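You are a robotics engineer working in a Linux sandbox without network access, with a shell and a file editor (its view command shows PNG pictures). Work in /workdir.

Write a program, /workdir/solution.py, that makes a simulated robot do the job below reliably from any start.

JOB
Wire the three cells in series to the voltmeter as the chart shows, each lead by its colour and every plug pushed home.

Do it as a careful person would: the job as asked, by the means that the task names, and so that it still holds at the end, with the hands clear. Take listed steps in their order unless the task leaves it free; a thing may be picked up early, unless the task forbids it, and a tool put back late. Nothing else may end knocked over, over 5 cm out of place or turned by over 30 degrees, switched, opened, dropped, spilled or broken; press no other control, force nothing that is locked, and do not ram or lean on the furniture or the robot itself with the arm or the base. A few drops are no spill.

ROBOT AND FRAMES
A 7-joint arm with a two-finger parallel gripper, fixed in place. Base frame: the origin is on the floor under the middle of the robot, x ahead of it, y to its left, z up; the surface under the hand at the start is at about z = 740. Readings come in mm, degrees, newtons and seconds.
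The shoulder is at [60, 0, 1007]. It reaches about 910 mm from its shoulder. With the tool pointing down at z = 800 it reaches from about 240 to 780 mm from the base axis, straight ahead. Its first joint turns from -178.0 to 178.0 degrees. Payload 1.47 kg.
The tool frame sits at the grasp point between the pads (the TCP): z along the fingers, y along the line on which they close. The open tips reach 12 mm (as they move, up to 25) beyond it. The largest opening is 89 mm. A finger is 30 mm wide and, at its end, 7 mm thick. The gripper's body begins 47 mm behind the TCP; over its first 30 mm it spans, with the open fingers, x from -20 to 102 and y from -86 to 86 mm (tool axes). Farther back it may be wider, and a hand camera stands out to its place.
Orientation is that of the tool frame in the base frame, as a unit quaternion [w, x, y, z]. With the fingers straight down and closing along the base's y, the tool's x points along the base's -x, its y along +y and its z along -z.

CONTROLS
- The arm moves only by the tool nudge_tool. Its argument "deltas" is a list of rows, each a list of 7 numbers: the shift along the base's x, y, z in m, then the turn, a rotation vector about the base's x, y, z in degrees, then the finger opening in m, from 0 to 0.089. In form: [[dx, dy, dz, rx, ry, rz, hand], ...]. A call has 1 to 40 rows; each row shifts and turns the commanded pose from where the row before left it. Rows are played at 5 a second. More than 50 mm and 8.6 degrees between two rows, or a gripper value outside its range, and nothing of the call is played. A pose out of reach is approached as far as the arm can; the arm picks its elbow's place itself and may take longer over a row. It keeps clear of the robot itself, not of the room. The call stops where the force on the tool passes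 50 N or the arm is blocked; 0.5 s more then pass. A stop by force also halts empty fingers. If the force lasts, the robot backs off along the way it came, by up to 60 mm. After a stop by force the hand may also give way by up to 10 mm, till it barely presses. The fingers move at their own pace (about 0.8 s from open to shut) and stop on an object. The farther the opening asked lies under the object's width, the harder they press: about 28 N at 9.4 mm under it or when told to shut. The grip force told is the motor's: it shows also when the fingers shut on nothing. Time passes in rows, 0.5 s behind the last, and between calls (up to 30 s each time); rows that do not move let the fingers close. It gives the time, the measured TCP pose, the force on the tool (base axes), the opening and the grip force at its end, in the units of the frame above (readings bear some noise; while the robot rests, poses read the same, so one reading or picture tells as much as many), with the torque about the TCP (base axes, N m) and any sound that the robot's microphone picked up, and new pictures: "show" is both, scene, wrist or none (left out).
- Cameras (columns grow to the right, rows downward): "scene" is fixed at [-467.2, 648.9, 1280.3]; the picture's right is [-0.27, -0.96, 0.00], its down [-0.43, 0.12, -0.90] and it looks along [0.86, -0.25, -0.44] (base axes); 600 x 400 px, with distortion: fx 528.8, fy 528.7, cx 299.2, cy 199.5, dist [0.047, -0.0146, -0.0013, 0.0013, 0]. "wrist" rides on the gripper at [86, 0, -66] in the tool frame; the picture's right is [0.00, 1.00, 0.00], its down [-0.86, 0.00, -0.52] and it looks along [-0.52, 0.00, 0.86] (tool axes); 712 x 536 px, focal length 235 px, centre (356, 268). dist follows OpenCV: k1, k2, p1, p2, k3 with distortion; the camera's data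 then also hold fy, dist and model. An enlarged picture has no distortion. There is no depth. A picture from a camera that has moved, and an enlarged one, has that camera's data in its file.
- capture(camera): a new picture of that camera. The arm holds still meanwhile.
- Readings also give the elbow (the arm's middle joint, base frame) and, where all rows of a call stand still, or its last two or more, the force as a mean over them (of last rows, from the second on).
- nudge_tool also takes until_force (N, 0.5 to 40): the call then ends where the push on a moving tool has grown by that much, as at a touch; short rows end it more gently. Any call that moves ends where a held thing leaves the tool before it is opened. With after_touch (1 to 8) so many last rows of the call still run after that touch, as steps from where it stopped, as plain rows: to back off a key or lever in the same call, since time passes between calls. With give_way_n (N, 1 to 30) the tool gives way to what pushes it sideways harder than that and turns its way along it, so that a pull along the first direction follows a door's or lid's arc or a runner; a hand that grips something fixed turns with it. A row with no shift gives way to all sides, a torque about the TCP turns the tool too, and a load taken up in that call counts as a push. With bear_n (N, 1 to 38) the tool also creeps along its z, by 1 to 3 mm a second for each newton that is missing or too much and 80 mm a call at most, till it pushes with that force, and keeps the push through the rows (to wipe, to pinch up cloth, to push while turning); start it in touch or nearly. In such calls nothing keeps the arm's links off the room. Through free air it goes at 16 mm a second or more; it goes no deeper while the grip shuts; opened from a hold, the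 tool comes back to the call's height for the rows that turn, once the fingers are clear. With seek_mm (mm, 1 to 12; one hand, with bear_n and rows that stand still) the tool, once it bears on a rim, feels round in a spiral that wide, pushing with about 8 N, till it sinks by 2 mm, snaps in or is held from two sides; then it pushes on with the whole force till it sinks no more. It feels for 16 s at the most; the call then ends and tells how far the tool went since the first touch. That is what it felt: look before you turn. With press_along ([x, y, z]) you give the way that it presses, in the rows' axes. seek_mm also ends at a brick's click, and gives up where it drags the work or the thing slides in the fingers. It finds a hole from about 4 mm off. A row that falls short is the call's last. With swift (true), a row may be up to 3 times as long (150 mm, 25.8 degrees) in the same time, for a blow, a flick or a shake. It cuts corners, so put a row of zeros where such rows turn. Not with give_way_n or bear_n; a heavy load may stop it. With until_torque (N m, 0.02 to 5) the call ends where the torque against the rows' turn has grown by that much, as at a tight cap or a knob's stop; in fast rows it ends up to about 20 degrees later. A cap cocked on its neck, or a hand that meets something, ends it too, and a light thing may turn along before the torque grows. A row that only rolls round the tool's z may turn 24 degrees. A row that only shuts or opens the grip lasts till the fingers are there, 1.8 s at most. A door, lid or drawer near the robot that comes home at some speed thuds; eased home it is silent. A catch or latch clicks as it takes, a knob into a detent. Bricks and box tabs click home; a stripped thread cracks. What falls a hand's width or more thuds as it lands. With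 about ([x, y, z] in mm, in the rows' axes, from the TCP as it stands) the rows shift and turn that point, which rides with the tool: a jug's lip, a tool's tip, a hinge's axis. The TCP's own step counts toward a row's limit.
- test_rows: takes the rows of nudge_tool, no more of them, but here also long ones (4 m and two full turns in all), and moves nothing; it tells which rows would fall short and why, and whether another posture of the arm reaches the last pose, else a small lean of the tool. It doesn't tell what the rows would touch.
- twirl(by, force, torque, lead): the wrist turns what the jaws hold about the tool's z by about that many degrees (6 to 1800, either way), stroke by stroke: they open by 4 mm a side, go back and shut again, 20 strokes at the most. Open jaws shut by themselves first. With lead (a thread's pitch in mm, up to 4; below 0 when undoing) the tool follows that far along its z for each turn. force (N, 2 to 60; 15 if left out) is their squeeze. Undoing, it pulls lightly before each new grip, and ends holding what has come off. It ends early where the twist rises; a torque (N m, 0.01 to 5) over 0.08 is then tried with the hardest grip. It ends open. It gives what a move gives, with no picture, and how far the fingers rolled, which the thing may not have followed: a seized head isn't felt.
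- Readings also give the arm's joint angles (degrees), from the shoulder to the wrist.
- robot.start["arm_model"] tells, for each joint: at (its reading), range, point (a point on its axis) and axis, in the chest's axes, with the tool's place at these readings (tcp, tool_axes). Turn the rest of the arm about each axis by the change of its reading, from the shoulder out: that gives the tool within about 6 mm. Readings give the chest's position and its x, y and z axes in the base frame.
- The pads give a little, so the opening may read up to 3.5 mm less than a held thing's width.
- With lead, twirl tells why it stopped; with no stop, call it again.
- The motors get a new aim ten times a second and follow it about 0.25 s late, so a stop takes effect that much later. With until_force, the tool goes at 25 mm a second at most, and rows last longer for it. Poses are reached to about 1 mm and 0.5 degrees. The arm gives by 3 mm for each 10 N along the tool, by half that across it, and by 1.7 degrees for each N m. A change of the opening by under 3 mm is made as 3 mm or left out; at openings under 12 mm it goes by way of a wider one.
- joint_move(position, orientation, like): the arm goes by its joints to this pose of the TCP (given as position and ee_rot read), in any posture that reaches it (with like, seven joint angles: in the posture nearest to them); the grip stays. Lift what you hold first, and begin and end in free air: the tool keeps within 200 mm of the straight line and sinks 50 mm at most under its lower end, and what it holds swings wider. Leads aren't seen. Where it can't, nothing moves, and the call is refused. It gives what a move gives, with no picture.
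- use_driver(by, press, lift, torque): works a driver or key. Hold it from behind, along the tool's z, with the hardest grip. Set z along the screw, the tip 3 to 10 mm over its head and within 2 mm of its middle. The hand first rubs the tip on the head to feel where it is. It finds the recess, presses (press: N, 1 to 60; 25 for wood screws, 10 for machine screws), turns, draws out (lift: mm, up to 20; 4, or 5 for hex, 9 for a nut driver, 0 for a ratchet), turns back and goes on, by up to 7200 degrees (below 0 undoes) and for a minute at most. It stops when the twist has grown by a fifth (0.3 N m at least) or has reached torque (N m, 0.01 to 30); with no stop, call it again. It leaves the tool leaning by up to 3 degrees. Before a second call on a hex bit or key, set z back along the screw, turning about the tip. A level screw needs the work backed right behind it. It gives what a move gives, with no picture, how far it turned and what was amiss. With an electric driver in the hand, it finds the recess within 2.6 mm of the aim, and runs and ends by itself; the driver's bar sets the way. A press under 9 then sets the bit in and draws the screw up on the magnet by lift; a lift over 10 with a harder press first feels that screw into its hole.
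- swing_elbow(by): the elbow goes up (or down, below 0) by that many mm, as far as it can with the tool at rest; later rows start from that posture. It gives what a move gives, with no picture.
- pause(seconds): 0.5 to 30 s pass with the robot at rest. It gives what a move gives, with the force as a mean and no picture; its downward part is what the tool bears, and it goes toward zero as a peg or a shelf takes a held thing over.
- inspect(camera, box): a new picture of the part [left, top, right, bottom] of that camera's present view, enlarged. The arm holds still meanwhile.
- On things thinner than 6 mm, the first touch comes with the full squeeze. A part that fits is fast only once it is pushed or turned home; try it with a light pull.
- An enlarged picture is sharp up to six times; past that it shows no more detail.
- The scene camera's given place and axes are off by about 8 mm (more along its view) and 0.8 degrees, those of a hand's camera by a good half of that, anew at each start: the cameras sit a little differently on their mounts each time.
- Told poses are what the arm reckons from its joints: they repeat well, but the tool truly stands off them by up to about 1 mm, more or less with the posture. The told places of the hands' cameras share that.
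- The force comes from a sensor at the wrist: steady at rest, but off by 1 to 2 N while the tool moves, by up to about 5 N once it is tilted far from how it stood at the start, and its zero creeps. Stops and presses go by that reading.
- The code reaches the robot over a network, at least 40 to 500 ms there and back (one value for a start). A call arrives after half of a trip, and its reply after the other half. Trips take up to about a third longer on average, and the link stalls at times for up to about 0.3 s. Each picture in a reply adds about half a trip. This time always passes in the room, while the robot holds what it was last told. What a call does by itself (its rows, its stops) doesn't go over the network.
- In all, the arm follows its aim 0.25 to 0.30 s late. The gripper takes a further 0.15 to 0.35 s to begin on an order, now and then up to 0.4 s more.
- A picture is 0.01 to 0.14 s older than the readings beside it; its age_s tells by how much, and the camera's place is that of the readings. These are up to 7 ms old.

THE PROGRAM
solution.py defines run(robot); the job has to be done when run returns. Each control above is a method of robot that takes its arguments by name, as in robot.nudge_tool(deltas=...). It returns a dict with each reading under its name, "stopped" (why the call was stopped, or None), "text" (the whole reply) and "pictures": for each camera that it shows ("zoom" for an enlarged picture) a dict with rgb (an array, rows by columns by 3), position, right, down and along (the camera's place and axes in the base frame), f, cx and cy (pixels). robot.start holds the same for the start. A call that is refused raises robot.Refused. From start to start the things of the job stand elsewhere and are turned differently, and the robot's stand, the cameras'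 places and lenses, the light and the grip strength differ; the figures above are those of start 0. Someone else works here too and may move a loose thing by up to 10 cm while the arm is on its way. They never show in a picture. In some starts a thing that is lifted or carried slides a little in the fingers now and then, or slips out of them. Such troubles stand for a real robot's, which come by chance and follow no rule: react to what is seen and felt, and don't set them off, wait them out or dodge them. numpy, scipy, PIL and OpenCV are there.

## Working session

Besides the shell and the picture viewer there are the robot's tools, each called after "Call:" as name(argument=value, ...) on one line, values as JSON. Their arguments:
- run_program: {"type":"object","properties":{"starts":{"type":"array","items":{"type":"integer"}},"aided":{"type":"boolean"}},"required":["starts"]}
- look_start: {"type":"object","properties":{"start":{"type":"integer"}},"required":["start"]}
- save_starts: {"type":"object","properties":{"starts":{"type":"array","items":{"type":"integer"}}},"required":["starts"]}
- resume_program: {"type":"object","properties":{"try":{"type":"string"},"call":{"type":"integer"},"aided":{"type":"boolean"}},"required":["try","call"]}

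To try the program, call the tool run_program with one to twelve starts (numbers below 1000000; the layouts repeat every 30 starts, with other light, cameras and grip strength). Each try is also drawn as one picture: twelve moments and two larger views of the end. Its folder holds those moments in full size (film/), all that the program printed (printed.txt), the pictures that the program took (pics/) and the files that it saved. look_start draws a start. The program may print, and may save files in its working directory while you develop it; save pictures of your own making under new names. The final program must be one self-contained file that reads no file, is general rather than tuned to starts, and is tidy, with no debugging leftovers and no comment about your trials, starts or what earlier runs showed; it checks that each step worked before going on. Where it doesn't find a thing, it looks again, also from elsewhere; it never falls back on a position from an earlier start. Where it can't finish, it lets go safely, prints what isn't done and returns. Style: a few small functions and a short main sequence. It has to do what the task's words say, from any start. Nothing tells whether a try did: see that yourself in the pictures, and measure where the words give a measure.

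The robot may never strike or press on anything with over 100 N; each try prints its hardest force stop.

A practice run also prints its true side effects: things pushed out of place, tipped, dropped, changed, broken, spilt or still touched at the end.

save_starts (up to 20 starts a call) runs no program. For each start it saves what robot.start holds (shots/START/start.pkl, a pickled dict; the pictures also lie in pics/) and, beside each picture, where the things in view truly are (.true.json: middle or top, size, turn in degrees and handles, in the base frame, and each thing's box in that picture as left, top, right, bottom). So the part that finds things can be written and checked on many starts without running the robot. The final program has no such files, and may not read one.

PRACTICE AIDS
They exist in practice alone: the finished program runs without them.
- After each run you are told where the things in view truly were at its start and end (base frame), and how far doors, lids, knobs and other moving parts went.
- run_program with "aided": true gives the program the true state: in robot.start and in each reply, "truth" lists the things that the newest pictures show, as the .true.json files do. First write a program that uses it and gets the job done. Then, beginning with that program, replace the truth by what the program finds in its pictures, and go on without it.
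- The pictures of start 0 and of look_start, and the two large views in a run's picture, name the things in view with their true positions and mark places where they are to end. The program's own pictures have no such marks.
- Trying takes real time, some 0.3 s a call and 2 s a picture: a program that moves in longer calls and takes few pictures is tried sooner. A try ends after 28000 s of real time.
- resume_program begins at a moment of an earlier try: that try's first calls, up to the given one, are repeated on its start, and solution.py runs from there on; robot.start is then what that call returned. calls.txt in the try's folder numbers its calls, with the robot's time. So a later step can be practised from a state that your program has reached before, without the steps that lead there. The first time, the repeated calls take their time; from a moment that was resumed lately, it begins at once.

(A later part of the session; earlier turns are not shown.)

```bash
cd /workdir && cat src/h_work.py src/z_dev.py
```

```text
HOVER = 60.0
SNAG = 7.0  # pull in N at which a carried lead counts as caught
LEVEL = tool_axes(0, TILT)  # turns the tool's frame into that of a held plug: ahead, left, up


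def set_back(board, pose, v):
    """The pose moved away from the board as far as v, if it is nearer."""
    return shifted(pose, min(v - board.local(pose.place)[1], 0) * board.axes[1])


def holds_plug(arm):
    return arm.hand == 0 and 11 < arm.reply["opening"] < 21.5


def come_over(arm, board, pose, side):
    """Comes down to hover over a pose; the wrist is wound to its last degrees only down there."""
    hover = shifted(pose, HOVER * UP)
    easy = arm.eased(set_back(board, hover, -70), side)
    return arm.swing(shifted(easy, (BENCH + HIGH - easy.place[2]) * UP), side) and arm.go(easy, hover, step=25)


def aim_at(arm, board, plug, seated):
    """Looks closely at the plug under the hovering hand; gives the pose that takes it, or None."""
    for _ in range(3):
        sight = Sight(arm.zoom(plug.middle, 45), board, seated)
        seen = max((sight.fit(plug.colour, plug.world([-4, 0, 0]), roll) for roll in (0, 45)), key=lambda p: p.fit)
        dev_hover(plug, seen)  #DEV
        pose = holding(board, seen.middle, seen.yaw)
        if seen.fit < 0.55 or abs(pose.yaw - arm.pose.yaw) > 40 or clearance(board, seated, pose) < 1:
            return None
        if np.linalg.norm(seen.middle - plug.middle) < 8 and abs(wrap(seen.yaw - plug.yaw)) < 12:
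            return shifted(pose, 2.5 * UP * (clutter(sight, plug.colour, pose) > 0.3))
        arm.go(shifted(pose, HOVER * UP))
        plug = seen
    return None


def close_on(arm, pose):
    """Comes down to the pose and shuts the fingers, unless they meet something on the way."""
    if arm.go(shifted(pose, 30 * UP), step=15, until_force=5):
        arm.go(pose, step=4, until_force=3)
    if np.linalg.norm(arm.pose.place - pose.place) < 5:
        arm.grip(0)
    dev("grip", arm.reply["opening"], arm.reply["wrist_force"], arm.measured()[0] - pose.place)  #DEV


def take(arm, board, task, seated):
    """Takes hold of the plug or its cord."""
    grip = task.grip
    if not come_over(arm, board, grip.pose, task.side):
        return False
    pose = grip.pose if grip.cord else aim_at(arm, board, grip.plug, seated)
    if pose is not None:
        close_on(arm, pose)
    return arm.reply["opening"] < 6 if grip.cord else holds_plug(arm)


def carry(arm, *poses):
    """Brings what is held through the poses; stops where the lead is caught or leaves the fingers."""
    return arm.go(*poses, step=12, until_force=SNAG)


def lay_down(arm, board, pose):
    """Puts what is held down at the pose and tells whether it got there."""
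    dev("LAY", board.local(pose.place), pose.yaw - board.yaw)  #DEV
    if not carry(arm, shifted(pose, max(arm.pose.place[2] - pose.place[2], 15) * UP)):
        return False
    arm.go(shifted(pose, 10 * UP), pose, step=8, until_force=4)
    return True


def let_go(arm):
    """Opens the fingers, near the bench if they hold a plug, and lifts them clear of the cords."""
    if holds_plug(arm) and arm.pose.place[2] > BENCH + 40:
        arm.to_height(31, step=8, until_force=3)
    if arm.hand != OPEN:
        arm.grip(OPEN)
    for pull in (SNAG, 15, 30):
        if arm.to_height(200, step=12, until_force=pull):
            break
        arm.shift(-30 * UP, step=8, until_force=4)
        arm.grip(OPEN + 14)
        arm.grip(OPEN)


def find_pin(sample, edge):
    """The side offset and top of the pin's round end where it shows over the body's edge, and how well it fits."""
    turn = np.radians(np.arange(0, 181, 10))
    normals = np.vstack([np.stack([np.cos(turn), np.sin(turn)], 1), [(1, 0), (-1, 0)] * 2])
    rim = 1.9 * normals - [0, 1.9] - np.outer([0] * len(turn) + [0.4, 0.4, 0.8, 0.8], [0, 1])
    tops = np.array(list(product(np.arange(-3, 3.1, 0.1), edge + np.arange(1, 6, 0.1))))
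    inside, outside = (sample(tops[:, None] + rim + way * normals) for way in (-0.25, 0.25))
    step = np.minimum(np.abs(inside - outside).max(2) / outside.mean(2), 0.15) / 0.15
    shown = tops[:, None, 1] + rim[:, 1] > edge + 0.4
    fit = (step * shown).sum(1) / (shown.sum(1) + 4)
    return *tops[np.argmax(fit)], fit.max()


def see_held(arm, colour, reach):
    """The tip in the tool frame and the pitch of the held plug, which stands out by reach; None if it sits badly."""
    tcp, axes = arm.measured()
    frame, tip = LEVEL @ axes.T, HELD + [TIP + reach, 0, 0]
    view = arm.zoom(tcp + (HELD + [8, 0, 0]) @ frame, 30)
    origin, rgb = tcp + tip @ frame, view.balanced()
    across_view = np.array([frame[1], np.cross(origin - view.eye, frame[1]) / np.linalg.norm(origin - view.eye)])
    grid = np.stack(np.meshgrid(np.arange(-5, 5.1, 0.2), np.arange(-14, 14, 0.1)), -1)
    filled = np.cumsum(view.sample(colour_map(rgb, colour), origin + grid @ across_view) - 0.5, 0)
    row = int(np.percentile(filled.argmax(0), 35))
    edge = grid[row, 0, 1]
    aside, top, fit = find_pin(lambda places: view.sample(rgb, origin + places @ across_view), edge)
    ahead, _, up = frame @ across_view[1]
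    pitch = 3.6 * (top - edge - 3.3) - np.degrees(np.arcsin(ahead)) + 23.5 + 0.45 * top
    if arm.reply["opening"] > 17:
        aside, top, fit, pitch = 0, edge + 3.4, 1, 0
    dev_held(arm, view, colour, edge, top - edge, filled[row].mean(), reach, aside, fit, pitch)  #DEV
    if filled[row].mean() < 8 or fit < 0.45 or not -11 < pitch < 7:
        return None
    return (tip + [0, aside, (top - 1.3) / up]) @ LEVEL, min(pitch, 4) if abs(pitch) > 2.5 else 0


def see_hole(arm, board, name):
    """The socket's hole as the camera sees it from just before it, or None."""
    view = arm.zoom(board.socket(name), 25)
    pale = view.picture["rgb"].min(2).astype(np.float32)
    template = rings([2.2, 2.6, 3.1, 3.5], [0, 1, 1, 0.45], 4, 8)
    (du, dh), fit = best_match(face_patch(view, pale, board, name, 10, 8), template, 8)
    dev("hole", name, du, dh, fit)  #DEV
    return board.socket(name) + du * board.axes[0] + dh * UP if fit > 0.45 else None


def push_home(arm, board):
    """Pushes the held plug in, harder if need be, and tells whether it snapped home."""
    for force in (22, 32):
        arm.shift(30 * board.axes[1], step=2, until_force=force)
        dev("push", force, board.local(arm.measured()[0]), arm.reply["wrist_force"] @ board.axes.T, "snap" in arm.reply["text"])  #DEV
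        if "snap" in arm.reply["text"]:
            return True
    return False


def seat(arm, board, plug):
    """Pushes the held plug home in its socket and lets go of it; else keeps it in front of the socket."""
    inward, reach = board.axes[1], 0.0

    def to_go(hole):
        tcp, axes = arm.measured()
        return hole - tcp - axes @ tip

    for higher in (0, 0, 2, -2):
        there = carry(arm, board.pose(SOCKETS[plug.socket], -135, 92, 0, -5))
        held = there and holds_plug(arm) and see_held(arm, plug.colour, reach)
        if not held:
            return False
        tip, tilt = held[0], TILT - held[1]
        ready = Pose(board.socket(plug.socket) - 18 * inward - tool_axes(board.yaw, tilt) @ tip, board.yaw, tilt)
        if not carry(arm, ready):
            return False
        hole = see_hole(arm, board, plug.socket)
        if hole is None:
            continue
        arm.shift(to_go(hole) - 6 * inward + higher * UP, step=5, until_force=5)
        dev("aim", to_go(hole) @ board.axes.T)  #DEV
        arm.shift((to_go(hole) @ inward + 12) * inward, step=2, until_force=7)
        depth = -to_go(hole) @ inward
        dev("poke", to_go(hole) @ board.axes.T, arm.reply["wrist_force"] @ board.axes.T)  #DEV
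        if depth > 4.5 and holds_plug(arm) and ("snap" in arm.reply["text"] or push_home(arm, board)):
            arm.grip(OPEN)
            return True
        if depth < 4.5:
            reach = np.clip(reach - depth + 0.6, -6, 10)
        arm.shift((to_go(hole) @ inward - 12) * inward, step=4)
    return False


def press_again(arm, board, socket, gap):
    """Takes a plug that stands out of its socket and pushes it home."""
    pose = shifted(home(board, socket), -gap * board.axes[1])
    rise(arm)
    if come_over(arm, board, pose, min((-1, 1), key=lambda side: arm.posture(pose, side)[1])):
        close_on(arm, pose)
    if holds_plug(arm):
        arm.shift((gap + 15) * board.axes[1], step=2, until_force=26)
        dev("again", socket, board.local(arm.measured()[0]), "snap" in arm.reply["text"])  #DEV
    arm.grip(OPEN)
    let_go(arm)


def work(arm, board, seated, tried):
    """Seats one more plug, or lays one where it is easier to seat. Tells whether there was anything to try."""
    loose, sights = survey(arm, board, seated)
    task = choose(arm, board, loose, seated, tried)
    dev_task(board, task)  #DEV
    if task is None:
        return False
    tried.append(task.grip)
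    if take(arm, board, task, seated):
        origin, lifted = arm.pose, shifted(arm.pose, (15 if task.grip.cord else HOVER) * UP)
        brought = carry(arm, lifted, set_back(board, lifted, -75), *towing(arm, board, task, loose, seated))
        if brought and task.aim == "seat" and seat(arm, board, task.grip.plug):
            seated.add(task.grip.plug.socket)
        elif task.grip.cord or holds_plug(arm):
            caught = arm.reply["stopped"]
            if caught or not lay_down(arm, board, free_spot(arm, board, task, loose, seated, sights)):
                lay_down(arm, board, origin)
    let_go(arm)
    return True


def wire(arm, board):
    """Seats the plugs, looks each one over and mends what is amiss. Gives the sockets that aren't done."""
    seated, tried = set(), []
    for passes_left in (2, 1, 0):
        while len(seated) < len(SOCKETS) and len(tried) < 20 and work(arm, board, seated, tried):
            pass
        gaps = see_gaps(arm, board)
        print("rounds", len(tried), *(f"{gap:.1f}" for gap in gaps.values()))  #DEV
        seated, amiss = set(gaps), [name for name in SOCKETS if gaps.get(name, np.inf) > 1.5]
        if not amiss or not passes_left:
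            return amiss
        for name in seated.intersection(amiss):
            press_again(arm, board, name, gaps[name])


def run(robot):
    robot = dev_robot(robot)  #DEV
    arm = Arm(robot)
    board = find_board(arm)
    if board is None:
        print("Not done: the cells and the meter weren't found, so no lead is plugged in.")
        return
    amiss = wire(arm, board)
    print("Not done: no plug is home in " + ", ".join(amiss) + "." if amiss else "All eight plugs are home.")


import pickle as _pickle
np.set_printoptions(precision=1, suppress=True, linewidth=200)
_D = {"truth": [], "n": 0, "t": 0, "held": [], "log": open("log.txt", "w")}


def _f(x):
    if isinstance(x, (float, np.floating)):
        return f"{x:.2f}"
    return str(x)


def dev(*words):
    print(f"{_D['n']:3d} {_D['t']:5.0f}s", *map(_f, words), file=_D["log"], flush=True)


def extra(reply):
    skip = ("time", "position", "ee_rot", "wrist_force", "torque", "opening", "grasp_force", "joint angles", "elbow",
            "chest position", "chest axes", "joints allow a turn about the tool's z of", "truth")
    return [l[:200] for l in reply["text"].split("\n") if l.split(":")[0] not in skip]


class dev_robot:
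    def __init__(self, robot):
        self._r, self.start, self.Refused = robot, robot.start, robot.Refused

    def __getattr__(self, name):
        def call(**k):
            try:
                r = getattr(self._r, name)(**k)
            except self._r.Refused as e:
                dev("REFUSED", name, str(e)[:300])
                raise
            _D["n"] += 1
            _D["t"] = r.get("time", _D["t"])
            if r.get("pictures") and "truth" in r:
                _D["truth"] = r["truth"]
            if name == "joint_move":
                dev("  swing like", np.round(k["like"]).astype(int), "got", np.round(r["joint angles"]).astype(int), r["stopped"] or "")
            if "heard" in r["text"]:
                dev("  HEARD", [l for l in r["text"].split("\n") if "heard" in l])
            return r
        return call


def dev_move(arm, poses, short, options):
    r = arm.reply
    if r["stopped"] or short or "DEVALL" in globals():
        dev("  move", "SHORT" if short and not r["stopped"] else "", (r["stopped"] or "")[:90], "left", poses[-1].place - r["position"], "F", r["wrist_force"], "J", np.round(r["joint angles"]).astype(int), "o", r["opening"], extra(r) if short and not r["stopped"] else "")


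def true_plug(colour, place):
    T = [t for t in _D["truth"] if t["name"] == colour + " banana plug"]
    return min(T, key=lambda t: np.linalg.norm(t["centre"] - place), default=None)


def _err(p):
    t = true_plug(p.colour, p.middle)
    if t is None:
        return ""
    e = (p.middle - t["centre"]) @ p.axes.T
    return f"<{e[0]:.1f},{e[1]:.1f},{e[2]:.0f},{wrap(p.yaw - t['yaw'] - 90):.0f}>"


def dev_survey(board, loose, found, sights):
    dev("SURVEY", len(sights), len(found), *[f"{p.colour[:3]}({board.local(p.middle)[0]:.0f},{board.local(p.middle)[1]:.0f},{wrap(p.yaw - board.yaw):.0f}) {p.fit:.2f}" for p in sorted(loose, key=lambda p: p.colour)])


def dev_task(board, task):
    if task:
        dev("TASK", task.grip.plug.colour, board.local(task.grip.plug.middle)[:2].round(), "cord" if task.grip.cord else "", "side", task.side, "->", task.grip.plug.socket, task.aim, "cost", task.cost, "grip", task.grip.cost)


def dev_hover(plug, seen):
    dev("hover", seen.fit, "roll", seen.roll, (seen.middle - plug.middle) @ plug.axes.T, wrap(seen.yaw - plug.yaw), _err(seen), "clutter", clutter(seen.sight, seen.colour, Pose(seen.world([-17, 0, 0]), seen.yaw, 0)))


def _in_hand(arm, colour):
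    tcp, axes = arm.measured()
    t = true_plug(colour, tcp + 25 * axes[:, 2])
    if t is None:
        return None, None
    return tool_axes(0, TILT) @ axes.T @ (t["centre"] - tcp) - HELD, t


def dev_held(arm, view, colour, edge, pin, fill, reach, aside, fit, pitch):
    off, t = _in_hand(arm, colour)
    dev("held", colour, f"edge {edge:.1f} pin {pin:.1f} fill {fill:.0f} fit {fit:.2f} p {pitch:.1f} reach {reach:.1f} y {aside:.1f} z {(edge+pin-1.3)/0.917:.1f} true", off, t and (t["yaw"], t["tilt"]), "o", arm.reply["opening"], "J", np.round(arm.reply["joint angles"]).astype(int))
    _D["held"].append((_D["n"], colour, view.picture, arm.mount, arm.measured(), t))
    _pickle.dump(_D["held"], open("held.pkl", "wb"))


def dev_tasks(board, tasks):
    best = {}
    for t in sorted(tasks, key=lambda t: t.cost):
        best.setdefault((t.grip.plug.socket, "k" if t.grip.cord else t.aim[0]), t)
    dev("opts", *[f"{k[0]}:{k[1]}{'+' if t.side > 0 else '-'}{t.cost:.1f}" for k, t in best.items()])
```

```bash
cd /workdir && cat src/e_plug.py src/f_survey.py
```

```text
# A plug along its own axis, from its middle: relief -27.5 to -17.5, body to 9.5, pin to 27.5.
TIP, SHOULDER_AT, BACK, TAIL = 27.5, 9.5, -17.5, -27.5
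BODY = np.array([(x, y, z) for x in (BACK + 2, SHOULDER_AT - 2) for y in (-5, 5) for z in (-5, 5)])
HUES = {"red": (-20, 12), "yellow": (36, 65), "blue": (205, 250)}


class Plug:
    def __init__(self, colour, middle, yaw, roll=0.0):
        self.colour, self.middle, self.yaw, self.roll = colour, np.array(middle), yaw, roll
        self.axes = Rotation.from_euler("ZX", [yaw, roll], degrees=True).as_matrix().T
        self.fit, self.sight, self.socket = 0.0, None, None

    def world(self, points):
        return self.middle + np.asarray(points, float) @ self.axes


def colour_map(rgb, colour, dark=0.6):
    """How much each pixel looks like a lead of that colour, from 0 to 1; black begins under the value dark."""
    hue, saturation, value = cv2.split(cv2.cvtColor(cv2.GaussianBlur(rgb, (0, 0), 0.6), cv2.COLOR_RGB2HSV))
    if colour == "black":
        return np.clip((dark - value) / 0.2, 0, 1) * np.clip((0.16 - saturation * value) / 0.06, 0, 1)
    low, high = HUES[colour]
    return np.clip((saturation - 0.15) / 0.4, 0, 1) * ((hue - low) % 360 < high - low) * np.clip(value / 0.15, 0, 1)


def outline(view, plug, count=48):
    """Pixels round the silhouette of the plug's body, their outward normals and the pixels per mm."""
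    scale = view.f / ((plug.middle - view.eye) @ view.axes[2])
    corners = view.pixels(plug.world(BODY))
    turn = np.linspace(0, 2 * np.pi, 24, endpoint=False)
    rounded = corners[:, None] + 2 * scale * np.stack([np.cos(turn), np.sin(turn)], 1)
    hull = rounded.reshape(-1, 2)[cv2.convexHull(rounded.reshape(-1, 2).astype(np.float32), returnPoints=False)[:, 0]]
    sides = np.roll(hull, -1, 0) - hull
    ends = np.cumsum(np.linalg.norm(sides, axis=1))
    along = np.linspace(0, ends[-1], count, endpoint=False)
    i = np.searchsorted(ends, along, side="right")
    sides = sides[i] / np.linalg.norm(sides[i], axis=1, keepdims=True)
    return np.roll(hull, -1, 0)[i] - sides * (ends[i] - along)[:, None], sides[:, ::-1] * [1, -1], scale


def values(image, pixels):
    return cv2.remap(image, np.clip(pixels, -1e4, 1e4).reshape(1, -1, 2).astype(np.float32), None,
                     cv2.INTER_LINEAR).reshape(pixels.shape[:-1])


def likeness(view, shade, plug):
    """How well a colour map shows the plug: body filled, edge clear, relief at the tail and none at the pin."""
    edge, normal, scale = outline(view, plug)
    steps = np.array([0.5, 1.5, 3.0])[:, None, None] * scale * normal
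    body = values(shade, edge - steps).mean() - values(shade, edge + steps).mean()
    tail = values(shade, view.pixels(plug.world([(x, 0, 0) for x in (-24, -27, -30, -34)]))).mean()
    pin = values(shade, view.pixels(plug.world([(x, 0, 0) for x in (22, 25, 29, 32)]))).mean()
    return 0.8 * body + 0.2 * (tail - pin)


def fit_lying(view, shade, colour, place, roll):
    """The best pose of a plug that lies on the bench, on a face or on an edge, with its body near the place."""
    def plug(x):
        return Plug(colour, np.array([x[0], x[1], BENCH + 7 / heading(roll)[0]]) + 4 * heading(x[2]), x[2], roll)

    def refine(x):
        return minimize(lambda x: -likeness(view, shade, plug(x)), x, method="Nelder-Mead",
                        options={"initial_simplex": x + np.vstack([np.zeros(3), np.diag([2, 2, 8])]),
                                 "xatol": 0.15, "fatol": 1e-3})

    yaw = max(range(0, 360, 15), key=lambda yaw: likeness(view, shade, plug([*place[:2], yaw])))
    best = min((refine(np.array([*place[:2], yaw + flip])) for flip in (0, 180)), key=lambda r: r.fun)
    found = plug(best.x)
    found.fit = -best.fun
    return found


# Boxes on the bench as (u, v, h) ranges: base plate, meter, cell stands and jars.
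SOLIDS = [((-51, 546), (-3, 200), (0, 8)), ((402, 522), (0, 100), (0, 158))] \
    + [((u - 25, u + 79), (0, 100), (0, 76)) for u in (0, 140, 280)] \
    + [((u - 12, u + 79), (12, 90), (0, 180)) for u in (0, 140, 280)]
BENCH_EDGE, BENCH_ENDS = -274, (-375, 810)


def solids(seated):
    return np.array(SOLIDS + [((SOCKETS[s] - 8, SOCKETS[s] + 8), (-38, 0), (38, 54)) for s in seated], float)


class Sight:
    """What a view shows on the bench: a map for each colour, without the fingers, the apparatus and the floor."""

    def __init__(self, view, board, seated):
        rgb = view.balanced()
        pixels = np.stack(np.meshgrid(np.arange(1, rgb.shape[1], 3), np.arange(1, rgb.shape[0], 3)), -1)
        across, down = np.moveaxis((pixels - view.centre) / view.f, -1, 0)
        eye, rays = board.local(view.eye), view.rays(pixels) @ board.axes.T
        free = (down < 0.075) | ((abs(across) > 0.2 + 0.9 * down) & (down < 0.7))
        free &= eye[1] - rays[..., 1] * eye[2] / rays[..., 2] > BENCH_EDGE
        for box in solids(seated) + [-2, 2]:
            ends = (box - eye[:, None]) / rays[..., None]
            free &= np.maximum(ends.min(-1).max(-1), 0) > ends.max(-1).min(-1)
        free = cv2.resize(free.astype(np.float32), rgb.shape[1::-1])
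        around = np.ones((int(15 * view.f / eye[2]) * 2 + 1,) * 2)
        light = np.maximum(cv2.morphologyEx(cv2.blur(rgb.max(2), (3, 3)), cv2.MORPH_CLOSE, around), 0.2)
        self.view, self.shades = view, {colour: colour_map(rgb, colour) * free for colour in SHORT}
        self.shades["black"] = colour_map(rgb / light[..., None], "black", 0.7) * free

    def shade(self, colour, points):
        return values(self.shades[colour], self.view.pixels(points))

    def others(self, colour, points):
        return np.max([self.shade(other, points) for other in CHART if other != colour], 0)

    def fit(self, colour, place, roll=0.0):
        plug = fit_lying(self.view, self.shades[colour], colour, place, roll)
        plug.sight = self
        return plug

    def plugs(self, colour, grid):
        """The plugs of a colour that lie on a 1 mm grid of places."""
        mask = self.view.sample(self.shades[colour], grid) > 0.45
        depth = cv2.GaussianBlur(cv2.distanceTransform(mask.astype(np.uint8), cv2.DIST_L2, 5), (0, 0), 3)
        depth[cv2.dilate((depth > 15).astype(np.uint8), np.ones((61, 61))) > 0] = 0
        found = []
        for _ in range(6):
            peak = np.unravel_index(np.argmax(depth), depth.shape)
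            if depth[peak] < 2.8:
                break
            depth[np.linalg.norm(grid - grid[peak], axis=2) < 17] = 0
            found.append(self.fit(colour, grid[peak]))
        return [plug for plug in found if plug.fit > 0.45]


def look_from(arm, board, u, v=-96, turn=180, tilt=0):
    """Goes high over the bench; turned round, the camera stands straight above the row of sockets."""
    rise(arm)
    return arm.swing(board.pose(u, v, HIGH + 15, turn, tilt), 1 if turn or u > 200 else -1)


def loose_plugs(board, found, seated):
    """The best of the plugs found, each with its socket: left goes to left, so that no lead is crossed."""
    loose = []
    for colour, ends in CHART.items():
        sockets, best = [name for name in ends if name not in seated], []
        for plug in sorted(found, key=lambda plug: -plug.fit):
            if plug.colour == colour and all(np.linalg.norm(other.middle - plug.middle) > 19 for other in best):
                best.append(plug)
        for plug, name in zip(sorted(best[:len(sockets)], key=lambda plug: board.local(plug.middle)[0]), sockets):
            plug.socket = name
            loose.append(plug)
    return loose


def survey(arm, board, seated):
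    """The loose plugs and the sights of the bench: from both ends, and from more places while a plug is in doubt."""
    ends = sorted([(0,), (510,)], key=lambda end: abs(end[0] - board.local(arm.pose.place)[0]))
    found, sights = [], []
    for station in (*ends, (600, -60, 180, -20), (250,), (-100, -60, 180, -20), (400, -96, 0), (100, -96, 0)):
        look_from(arm, board, *station)
        sights.append(Sight(arm.look(), board, seated))
        across = np.arange(*np.clip([station[0] - 300, station[0] + 300], *BENCH_ENDS))
        grid = board.world(np.stack(np.meshgrid(across, np.arange(BENCH_EDGE, 170), 7), -1)[:, :, 0])
        found += [plug for colour in CHART for plug in sights[-1].plugs(colour, grid)]
        loose = loose_plugs(board, found, seated)
        if len(sights) > 1 and sum(plug.fit > 0.52 for plug in loose) + len(seated) == len(SOCKETS):
            break
    dev_survey(board, loose, found, sights)  #DEV
    return loose, sights


def see_gaps(arm, board):
    """For each socket with a plug of the right colour in it: how much farther that stands out than the others."""
    lengths, names = {}, list(SOCKETS)
    across, out = np.meshgrid(np.arange(-12, 12, 0.25), np.arange(12, 55, 0.25))
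    for pair in zip(names[::2], names[1::2]):
        middle = np.mean([SOCKETS[name] for name in pair])
        look_from(arm, board, middle, -105)
        view = arm.zoom(board.world([middle, -25, 50]), 45)
        for colour, name in [(colour, name) for colour in CHART for name in CHART[colour] if name in pair]:
            points = board.world(np.stack([SOCKETS[name] + across, -out, np.full(out.shape, 52)], -1))
            width = 0.25 * (view.sample(colour_map(view.balanced(), colour), points) > 0.5).sum(1)
            body = np.cumsum(np.clip(width - 11, -2, 2))
            dev("GAP", name, out[np.argmax(body), 0] - 27, body.max(), width[20], width[-1])  #DEV
            if body.max() > 50 and width[-1] < 11:
                lengths[name] = out[np.argmax(body), 0]
    usual = np.clip(np.median([SHOULDER_AT - BACK, *lengths.values()]), 25, 29)
    return {name: length - usual for name, length in lengths.items()}
```

```bash
cd /workdir && cat src/b_board.py src/d_cal.py; cat ov.sh lg.sh zs.py ed.py lib.py t_plan.py t_lay.py; ls runs shots | head -120
```

```text
def hues(rgb, low, high, saturation=0.45, value=0.25):
    hsv = cv2.cvtColor(rgb, cv2.COLOR_RGB2HSV)
    return ((hsv[..., 0] - low) % 360 < high - low) & (hsv[..., 1] > saturation) & (hsv[..., 2] > value)


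def spot_board(view):
    """The board's rough pose from its coloured discs, dark boxes and blue jars, or None."""
    rgb = view.balanced()
    discs = hues(rgb, -10, 25, value=0.55)
    maps = [cv2.GaussianBlur(m.astype(np.float32), (0, 0), 1.5)
            for m in (discs, rgb.max(2) < 0.5, hues(rgb, 195, 220), rgb.min(2) > 0.6)]
    marks = [[(SOCKETS[s], 0, 46) for s in ("Cu1", "Cu2", "Cu3", "V+")],
             [(u + du, 0, 46) for u in (0, 140, 280, 435) for du in (-20, 27, 74)],
             [(u, 25, 100) for u in (27, 167, 307)],
             [(u, -25, 0) for u in range(0, 500, 60)]]

    def score(pose):
        board = Board(*pose)
        return sum(w * view.sample(m, board.world(p)[None]).mean()
                   for w, m, p in zip((0.5, 0.2, 0.2, 0.1), maps, marks))

    _, _, stats, middles = cv2.connectedComponentsWithStats(discs.astype(np.uint8))
    places = view.on_level(middles[1:][stats[1:, 4] > 8], SOCKET_Z)
    guesses = []
    for a in places:
        for b in places:
            yaw = np.degrees(np.arctan2(*(b - a)[1::-1])) + 90
            if 80 < np.linalg.norm(b - a) < 400 and (a - view.eye) @ heading(yaw) > 0:
                guesses += [(*(a - SOCKETS[s] * heading(yaw - 90))[:2], yaw) for s in ("Cu1", "Cu2", "Cu3")]
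    if not guesses:
        return None
    best = minimize(lambda p: -score(p), max(guesses, key=score), method="Nelder-Mead",
                    options={"initial_simplex": max(guesses, key=score) + np.vstack([np.zeros(3), np.diag([4, 4, 1])])})
    return Board(*best.x) if -best.fun > 0.45 else None


def face_patch(view, image, board, name, half, scale):
    """The face round a socket as seen square on, with scale pixels to the mm."""
    steps = np.arange(-half * scale, half * scale + 1) / scale
    du, dh = np.meshgrid(steps, steps)
    return view.sample(image, board.socket(name) + du[..., None] * board.axes[0] + dh[..., None] * UP)


def best_match(patch, template, scale):
    """Offset in mm of the template's best place from the patch's middle, and how well it fits."""
    fit = cv2.matchTemplate(patch, template, cv2.TM_CCOEFF_NORMED)
    row, col = np.unravel_index(np.argmax(fit[1:-1, 1:-1]), (fit.shape[0] - 2, fit.shape[1] - 2))
    near = fit[row:row + 3, col:col + 3]
    fine = [0.5 * (a - c) / min(a - 2 * b + c, -1e-9) for a, b, c in (near[1], near[:, 1])]
    return (np.array([col, row]) + 1 + np.clip(fine, -1, 1) - (fit.shape[0] - 1) / 2) / scale, near[1, 1]


def rings(radii, values, half, scale):
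    steps = np.arange(-half * scale, half * scale + 1) / scale
    return np.interp(np.hypot(*np.meshgrid(steps, steps)), radii, values).astype(np.float32)


def see_discs(view, board):
    """Pixels of the middles of the socket discs that are in plain view."""
    value, found = view.balanced().max(2), {}
    template = rings([2, 3, 11.3, 12.7], [0.3, 1, 1, 0], 14, 2)
    for name in list(SOCKETS)[:-1]:
        if view.shows(board.socket(name) + np.outer([-30, 30], board.axes[0])):
            (du, dh), fit = best_match(face_patch(view, value, board, name, 30, 2), template, 2)
            if fit > 0.88:
                found[name] = view.pixels(board.socket(name) + du * board.axes[0] + dh * UP)
    return found


def see_fingers(arm):
    """The point between the fingertips, a picture of it and the pixel column at which it shows."""
    tcp, axes = arm.measured()
    middle = tcp + 24 * axes[:, 2]
    view = arm.zoom(middle, 38)
    x, y = np.arange(-8.0, 9), np.arange(-32, 32, 0.1)
    points = middle + x[:, None, None] * axes[:, 0] + y[:, None] * axes[:, 1]
    dark = (view.sample(view.balanced().max(2), points) < 0.4).mean(0)
    slope = np.gradient(gaussian_filter1d(dark, 4))
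    pairs = (slope - slope[:, None]) * (abs(y - y[:, None] - arm.hand) < 5)
    left, right = y[list(np.unravel_index(np.argmax(pairs), pairs.shape))]
    dev("gap", pairs.max(), right - left, (left + right) / 2)  #DEV
    if pairs.max() < 0.08:
        return []
    return [(middle, view.picture, view.pixels(middle + (left + right) / 2 * axes[:, 1])[0])]


def calibrate(views, fingers, board):
    """Fits the board's pose and the camera's mount to the discs in several views and to the fingertips."""
    sights = [(view.picture, see_discs(view, board)) for view in views]

    def misfit(x):
        errors = [x[3:6] / 1.5, x[6:] / 10]
        for picture, discs in sights:
            view = View(picture, x[3:])
            for name, pixel in discs.items():
                place = Board(*x[:3]).socket(name)
                errors.append((view.pixels(place) - pixel) * np.linalg.norm(place - view.eye) / view.f)
        for place, picture, column in fingers:
            view = View(picture, x[3:])
            errors.append(np.repeat(view.pixels(place)[0] - column, 50) * np.linalg.norm(place - view.eye) / view.f)
        return np.concatenate(errors)

    fit = least_squares(misfit, [*board.origin[:2], board.yaw, *np.zeros(6)], loss="soft_l1", f_scale=1.5)
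    dev("cal", fit.x, [len(d) for _, d in sights], fit.fun[6:].std())  #DEV
    return Board(*fit.x[:3]), fit.x[3:], sum(len(discs) for _, discs in sights)


def find_board(arm):
    """Spots the board, then measures it and the camera's mount from nearby."""
    board = spot_board(View(arm.robot.start["pictures"]["wrist"]))
    for bearing in (45, 75, 15, 105, -15):
        if board is not None:
            arm.swing(board.pose(245, -130, HIGH, -20, 0), -1)
            arm.grip(OPEN)
            views = [arm.look()]
            board = spot_board(views[0])
        if board is not None:
            arm.go(board.pose(245, -240, 110, -20, 0))
            fingers = see_fingers(arm)
            for pose in (board.pose(40, -150, 110, -25, 30), board.pose(170, -130, 100, -35, 10),
                         board.pose(400, -170, 190, -45, 5), board.pose(330, -120, 90, -40, 30)):
                arm.go(pose)
                views.append(arm.look())
            for _ in range(2):
                board, arm.mount, count = calibrate([View(view.picture, arm.mount) for view in views], fingers, board)
            if count >= 10:
                return board
        rise(arm)
        arm.swing(Pose(arm.chest + 420 * heading(bearing) + 100 * UP, bearing - 25, 0), -1)
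        board = spot_board(arm.look())
    return None


def rise(arm):
    if arm.pose.place[2] < BENCH + HIGH - 10:
        arm.to_height(HIGH, step=25)
#!/bin/bash
# overview: tasks with the abnormal events
W=${W:-150} ./lg.sh $1 $2 $3 | grep -E "SURVEY|TASK|LAY|HEARD|SHORT|force on|again|REFUSED$X" | sed -e '/SURVEY/s/ 0\.[0-9][0-9]//g' -e 's/SURVEY//' -e 's/ cost / c/' -e 's/ grip / g/' -e 's/TASK //' | awk '{$2=""; print}'
#!/bin/bash
# compact log view: lg.sh run_start [from] [to]
awk -v a=${2:-0} -v b=${3:-99999} '$1>=a && $1<=b' runs/$1/log.txt | grep -v "HEARD \['heard: snap'\]" | sed -e 's/the force on the tool changed by as much as was asked; the commanded po[a-z]*/TOUCH/' -e 's/stopped in row/row/' -e 's/  */ /g' -e 's/\[ /[/g' | cut -c1-${W:-210}
"""zs.py cols scale run:call,call ... : montage of the pictures taken by these calls (or the last one before) -> v/a.png"""
import sys,glob
from PIL import Image,ImageDraw
cols,sc=int(sys.argv[1]),float(sys.argv[2]); ims=[]
for a in sys.argv[3:]:
    run,ns=a.split(':')
    calls=[int(l.split()[0]) for l in open(f'runs/{run}/calls.txt') if 'capture' in l or 'inspect' in l]
    fs=sorted(glob.glob(f'runs/{run}/pics/*.png'),key=lambda f:int(f.split('/')[-1].split('_')[0]))[2:]
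    for n in map(int,ns.split(',')):
        i=max(k for k,c in enumerate(calls) if c<=n)
        im=Image.open(fs[i]).convert('RGB')
        if 'zoom' in fs[i]: im=im.rotate(180)
        im=im.resize((int(712*sc),int(536*sc)),Image.LANCZOS); ImageDraw.Draw(im).text((3,3),f'{run}:{calls[i]}',fill=(255,0,255)); ims.append(im)
w,h=ims[0].size; M=Image.new('RGB',(w*cols,h*((len(ims)+cols-1)//cols)))
for k,i in enumerate(ims): M.paste(i,(k%cols*w,k//cols*h))
M.save('v/a.png')
def sub(p,*pairs):
    s=open(p).read()
    for a,b in zip(pairs[::2],pairs[1::2]):
        assert a in s,(p,a)
        s=s.replace(a,b)
    open(p,'w').write(s)
import pickle,sys,glob,json,time
for _f in sorted(glob.glob('/workdir/src/[a-y]_*.py')): exec(''.join(l for l in open(_f) if '#DEV' not in l))
from tri import load
from PIL import Image
np.set_printoptions(precision=2,suppress=True,linewidth=200)
from t_sur import *
import os
class R: pass
for run in sorted(glob.glob('runs/01[34]*')):
    run=os.path.basename(run); st=int(run.split('start')[1]); b,m=cal(run)
    r=R(); r.start=pickle.load(open(f'shots/{st}/start.pkl','rb')); a=Arm(r); found=[];sights=[]
    for f in sorted(glob.glob(f'runs/{run}/pics/*_wrist.png'))[6:8]:
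        v=View(load(f[:-4]),m); s=Sight(v,b,set()); u=int(b.local(v.eye)[0]); sights.append(s)
        grid=b.world(np.stack(np.meshgrid(np.arange(u-300,u+300),np.arange(BENCH_EDGE,170),7),-1)[:,:,0])
        found+=[p for c in CHART for p in s.plugs(c,grid)]
    loose=loose_plugs(b,found,set()); t=time.time(); task=choose(a,b,loose,set(),[]); t1=time.time()
    a.pose=task.grip.pose; p=free_spot(a,b,task,loose,set(),sights)
    print(run,len(loose),task.grip.plug.socket,task.aim,task.side,task.grip.cord,round(task.cost,1),b.local(task.grip.plug.middle).round(),'->',b.local(p.place).round(),[b.local(trailing(o,p)).round() for o in other_ends(task.grip.plug,loose)],round(t1-t,1),round(time.time()-t1,1))
from lib import *
B=pickle.load(open('boards.pkl','rb'))
for s in range(30):
    b=B[s]; b=Board(*b) if not isinstance(b,Board) else b
    T={}
    for cam in ('scene','wrist'):
        for t in json.load(open(f'shots/{s}/pics/000_{cam}.true.json'))['things']:
            T[(t['name'],tuple(t['centre']))]=t
    P=sorted((t['name'][:3],*b.local(t['centre'])[:2].round().astype(int).tolist(),int(wrap(t['yaw']+90-b.yaw))) for t in T.values() if 'plug' in t['name'])
    print(s,b.origin[:2].round(), ' '.join(f"{n}({u},{v},{y})" for n,u,v,y in P))
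runs:
002_start1
004_start0
005_start0
006_start0
007_start0
008_start0
009_start0
010_start0
010_start10
010_start15
010_start17
010_start2
010_start22
010_start25
010_start5
011_start0
011_start1
012_start0
012_start1
013_start0
013_start1
013_start14
013_start3
013_start4
013_start8
014_start1
014_start14
014_start2
014_start23
014_start25
014_start27
014_start3
014_start4
014_start5
014_start6
015_start1
015_start14
015_start19
015_start22
015_start27
015_start3
015_start5
015_start6
016_start11
016_start16
016_start19
016_start2
016_start23
016_start28
016_start4
016_start5

shots:
0
1
10
11
12
13
14
15
16
17
18
19
2
20
21
22
23
24
25
26
27
28
29
3
4
5
6
7
8
9
```

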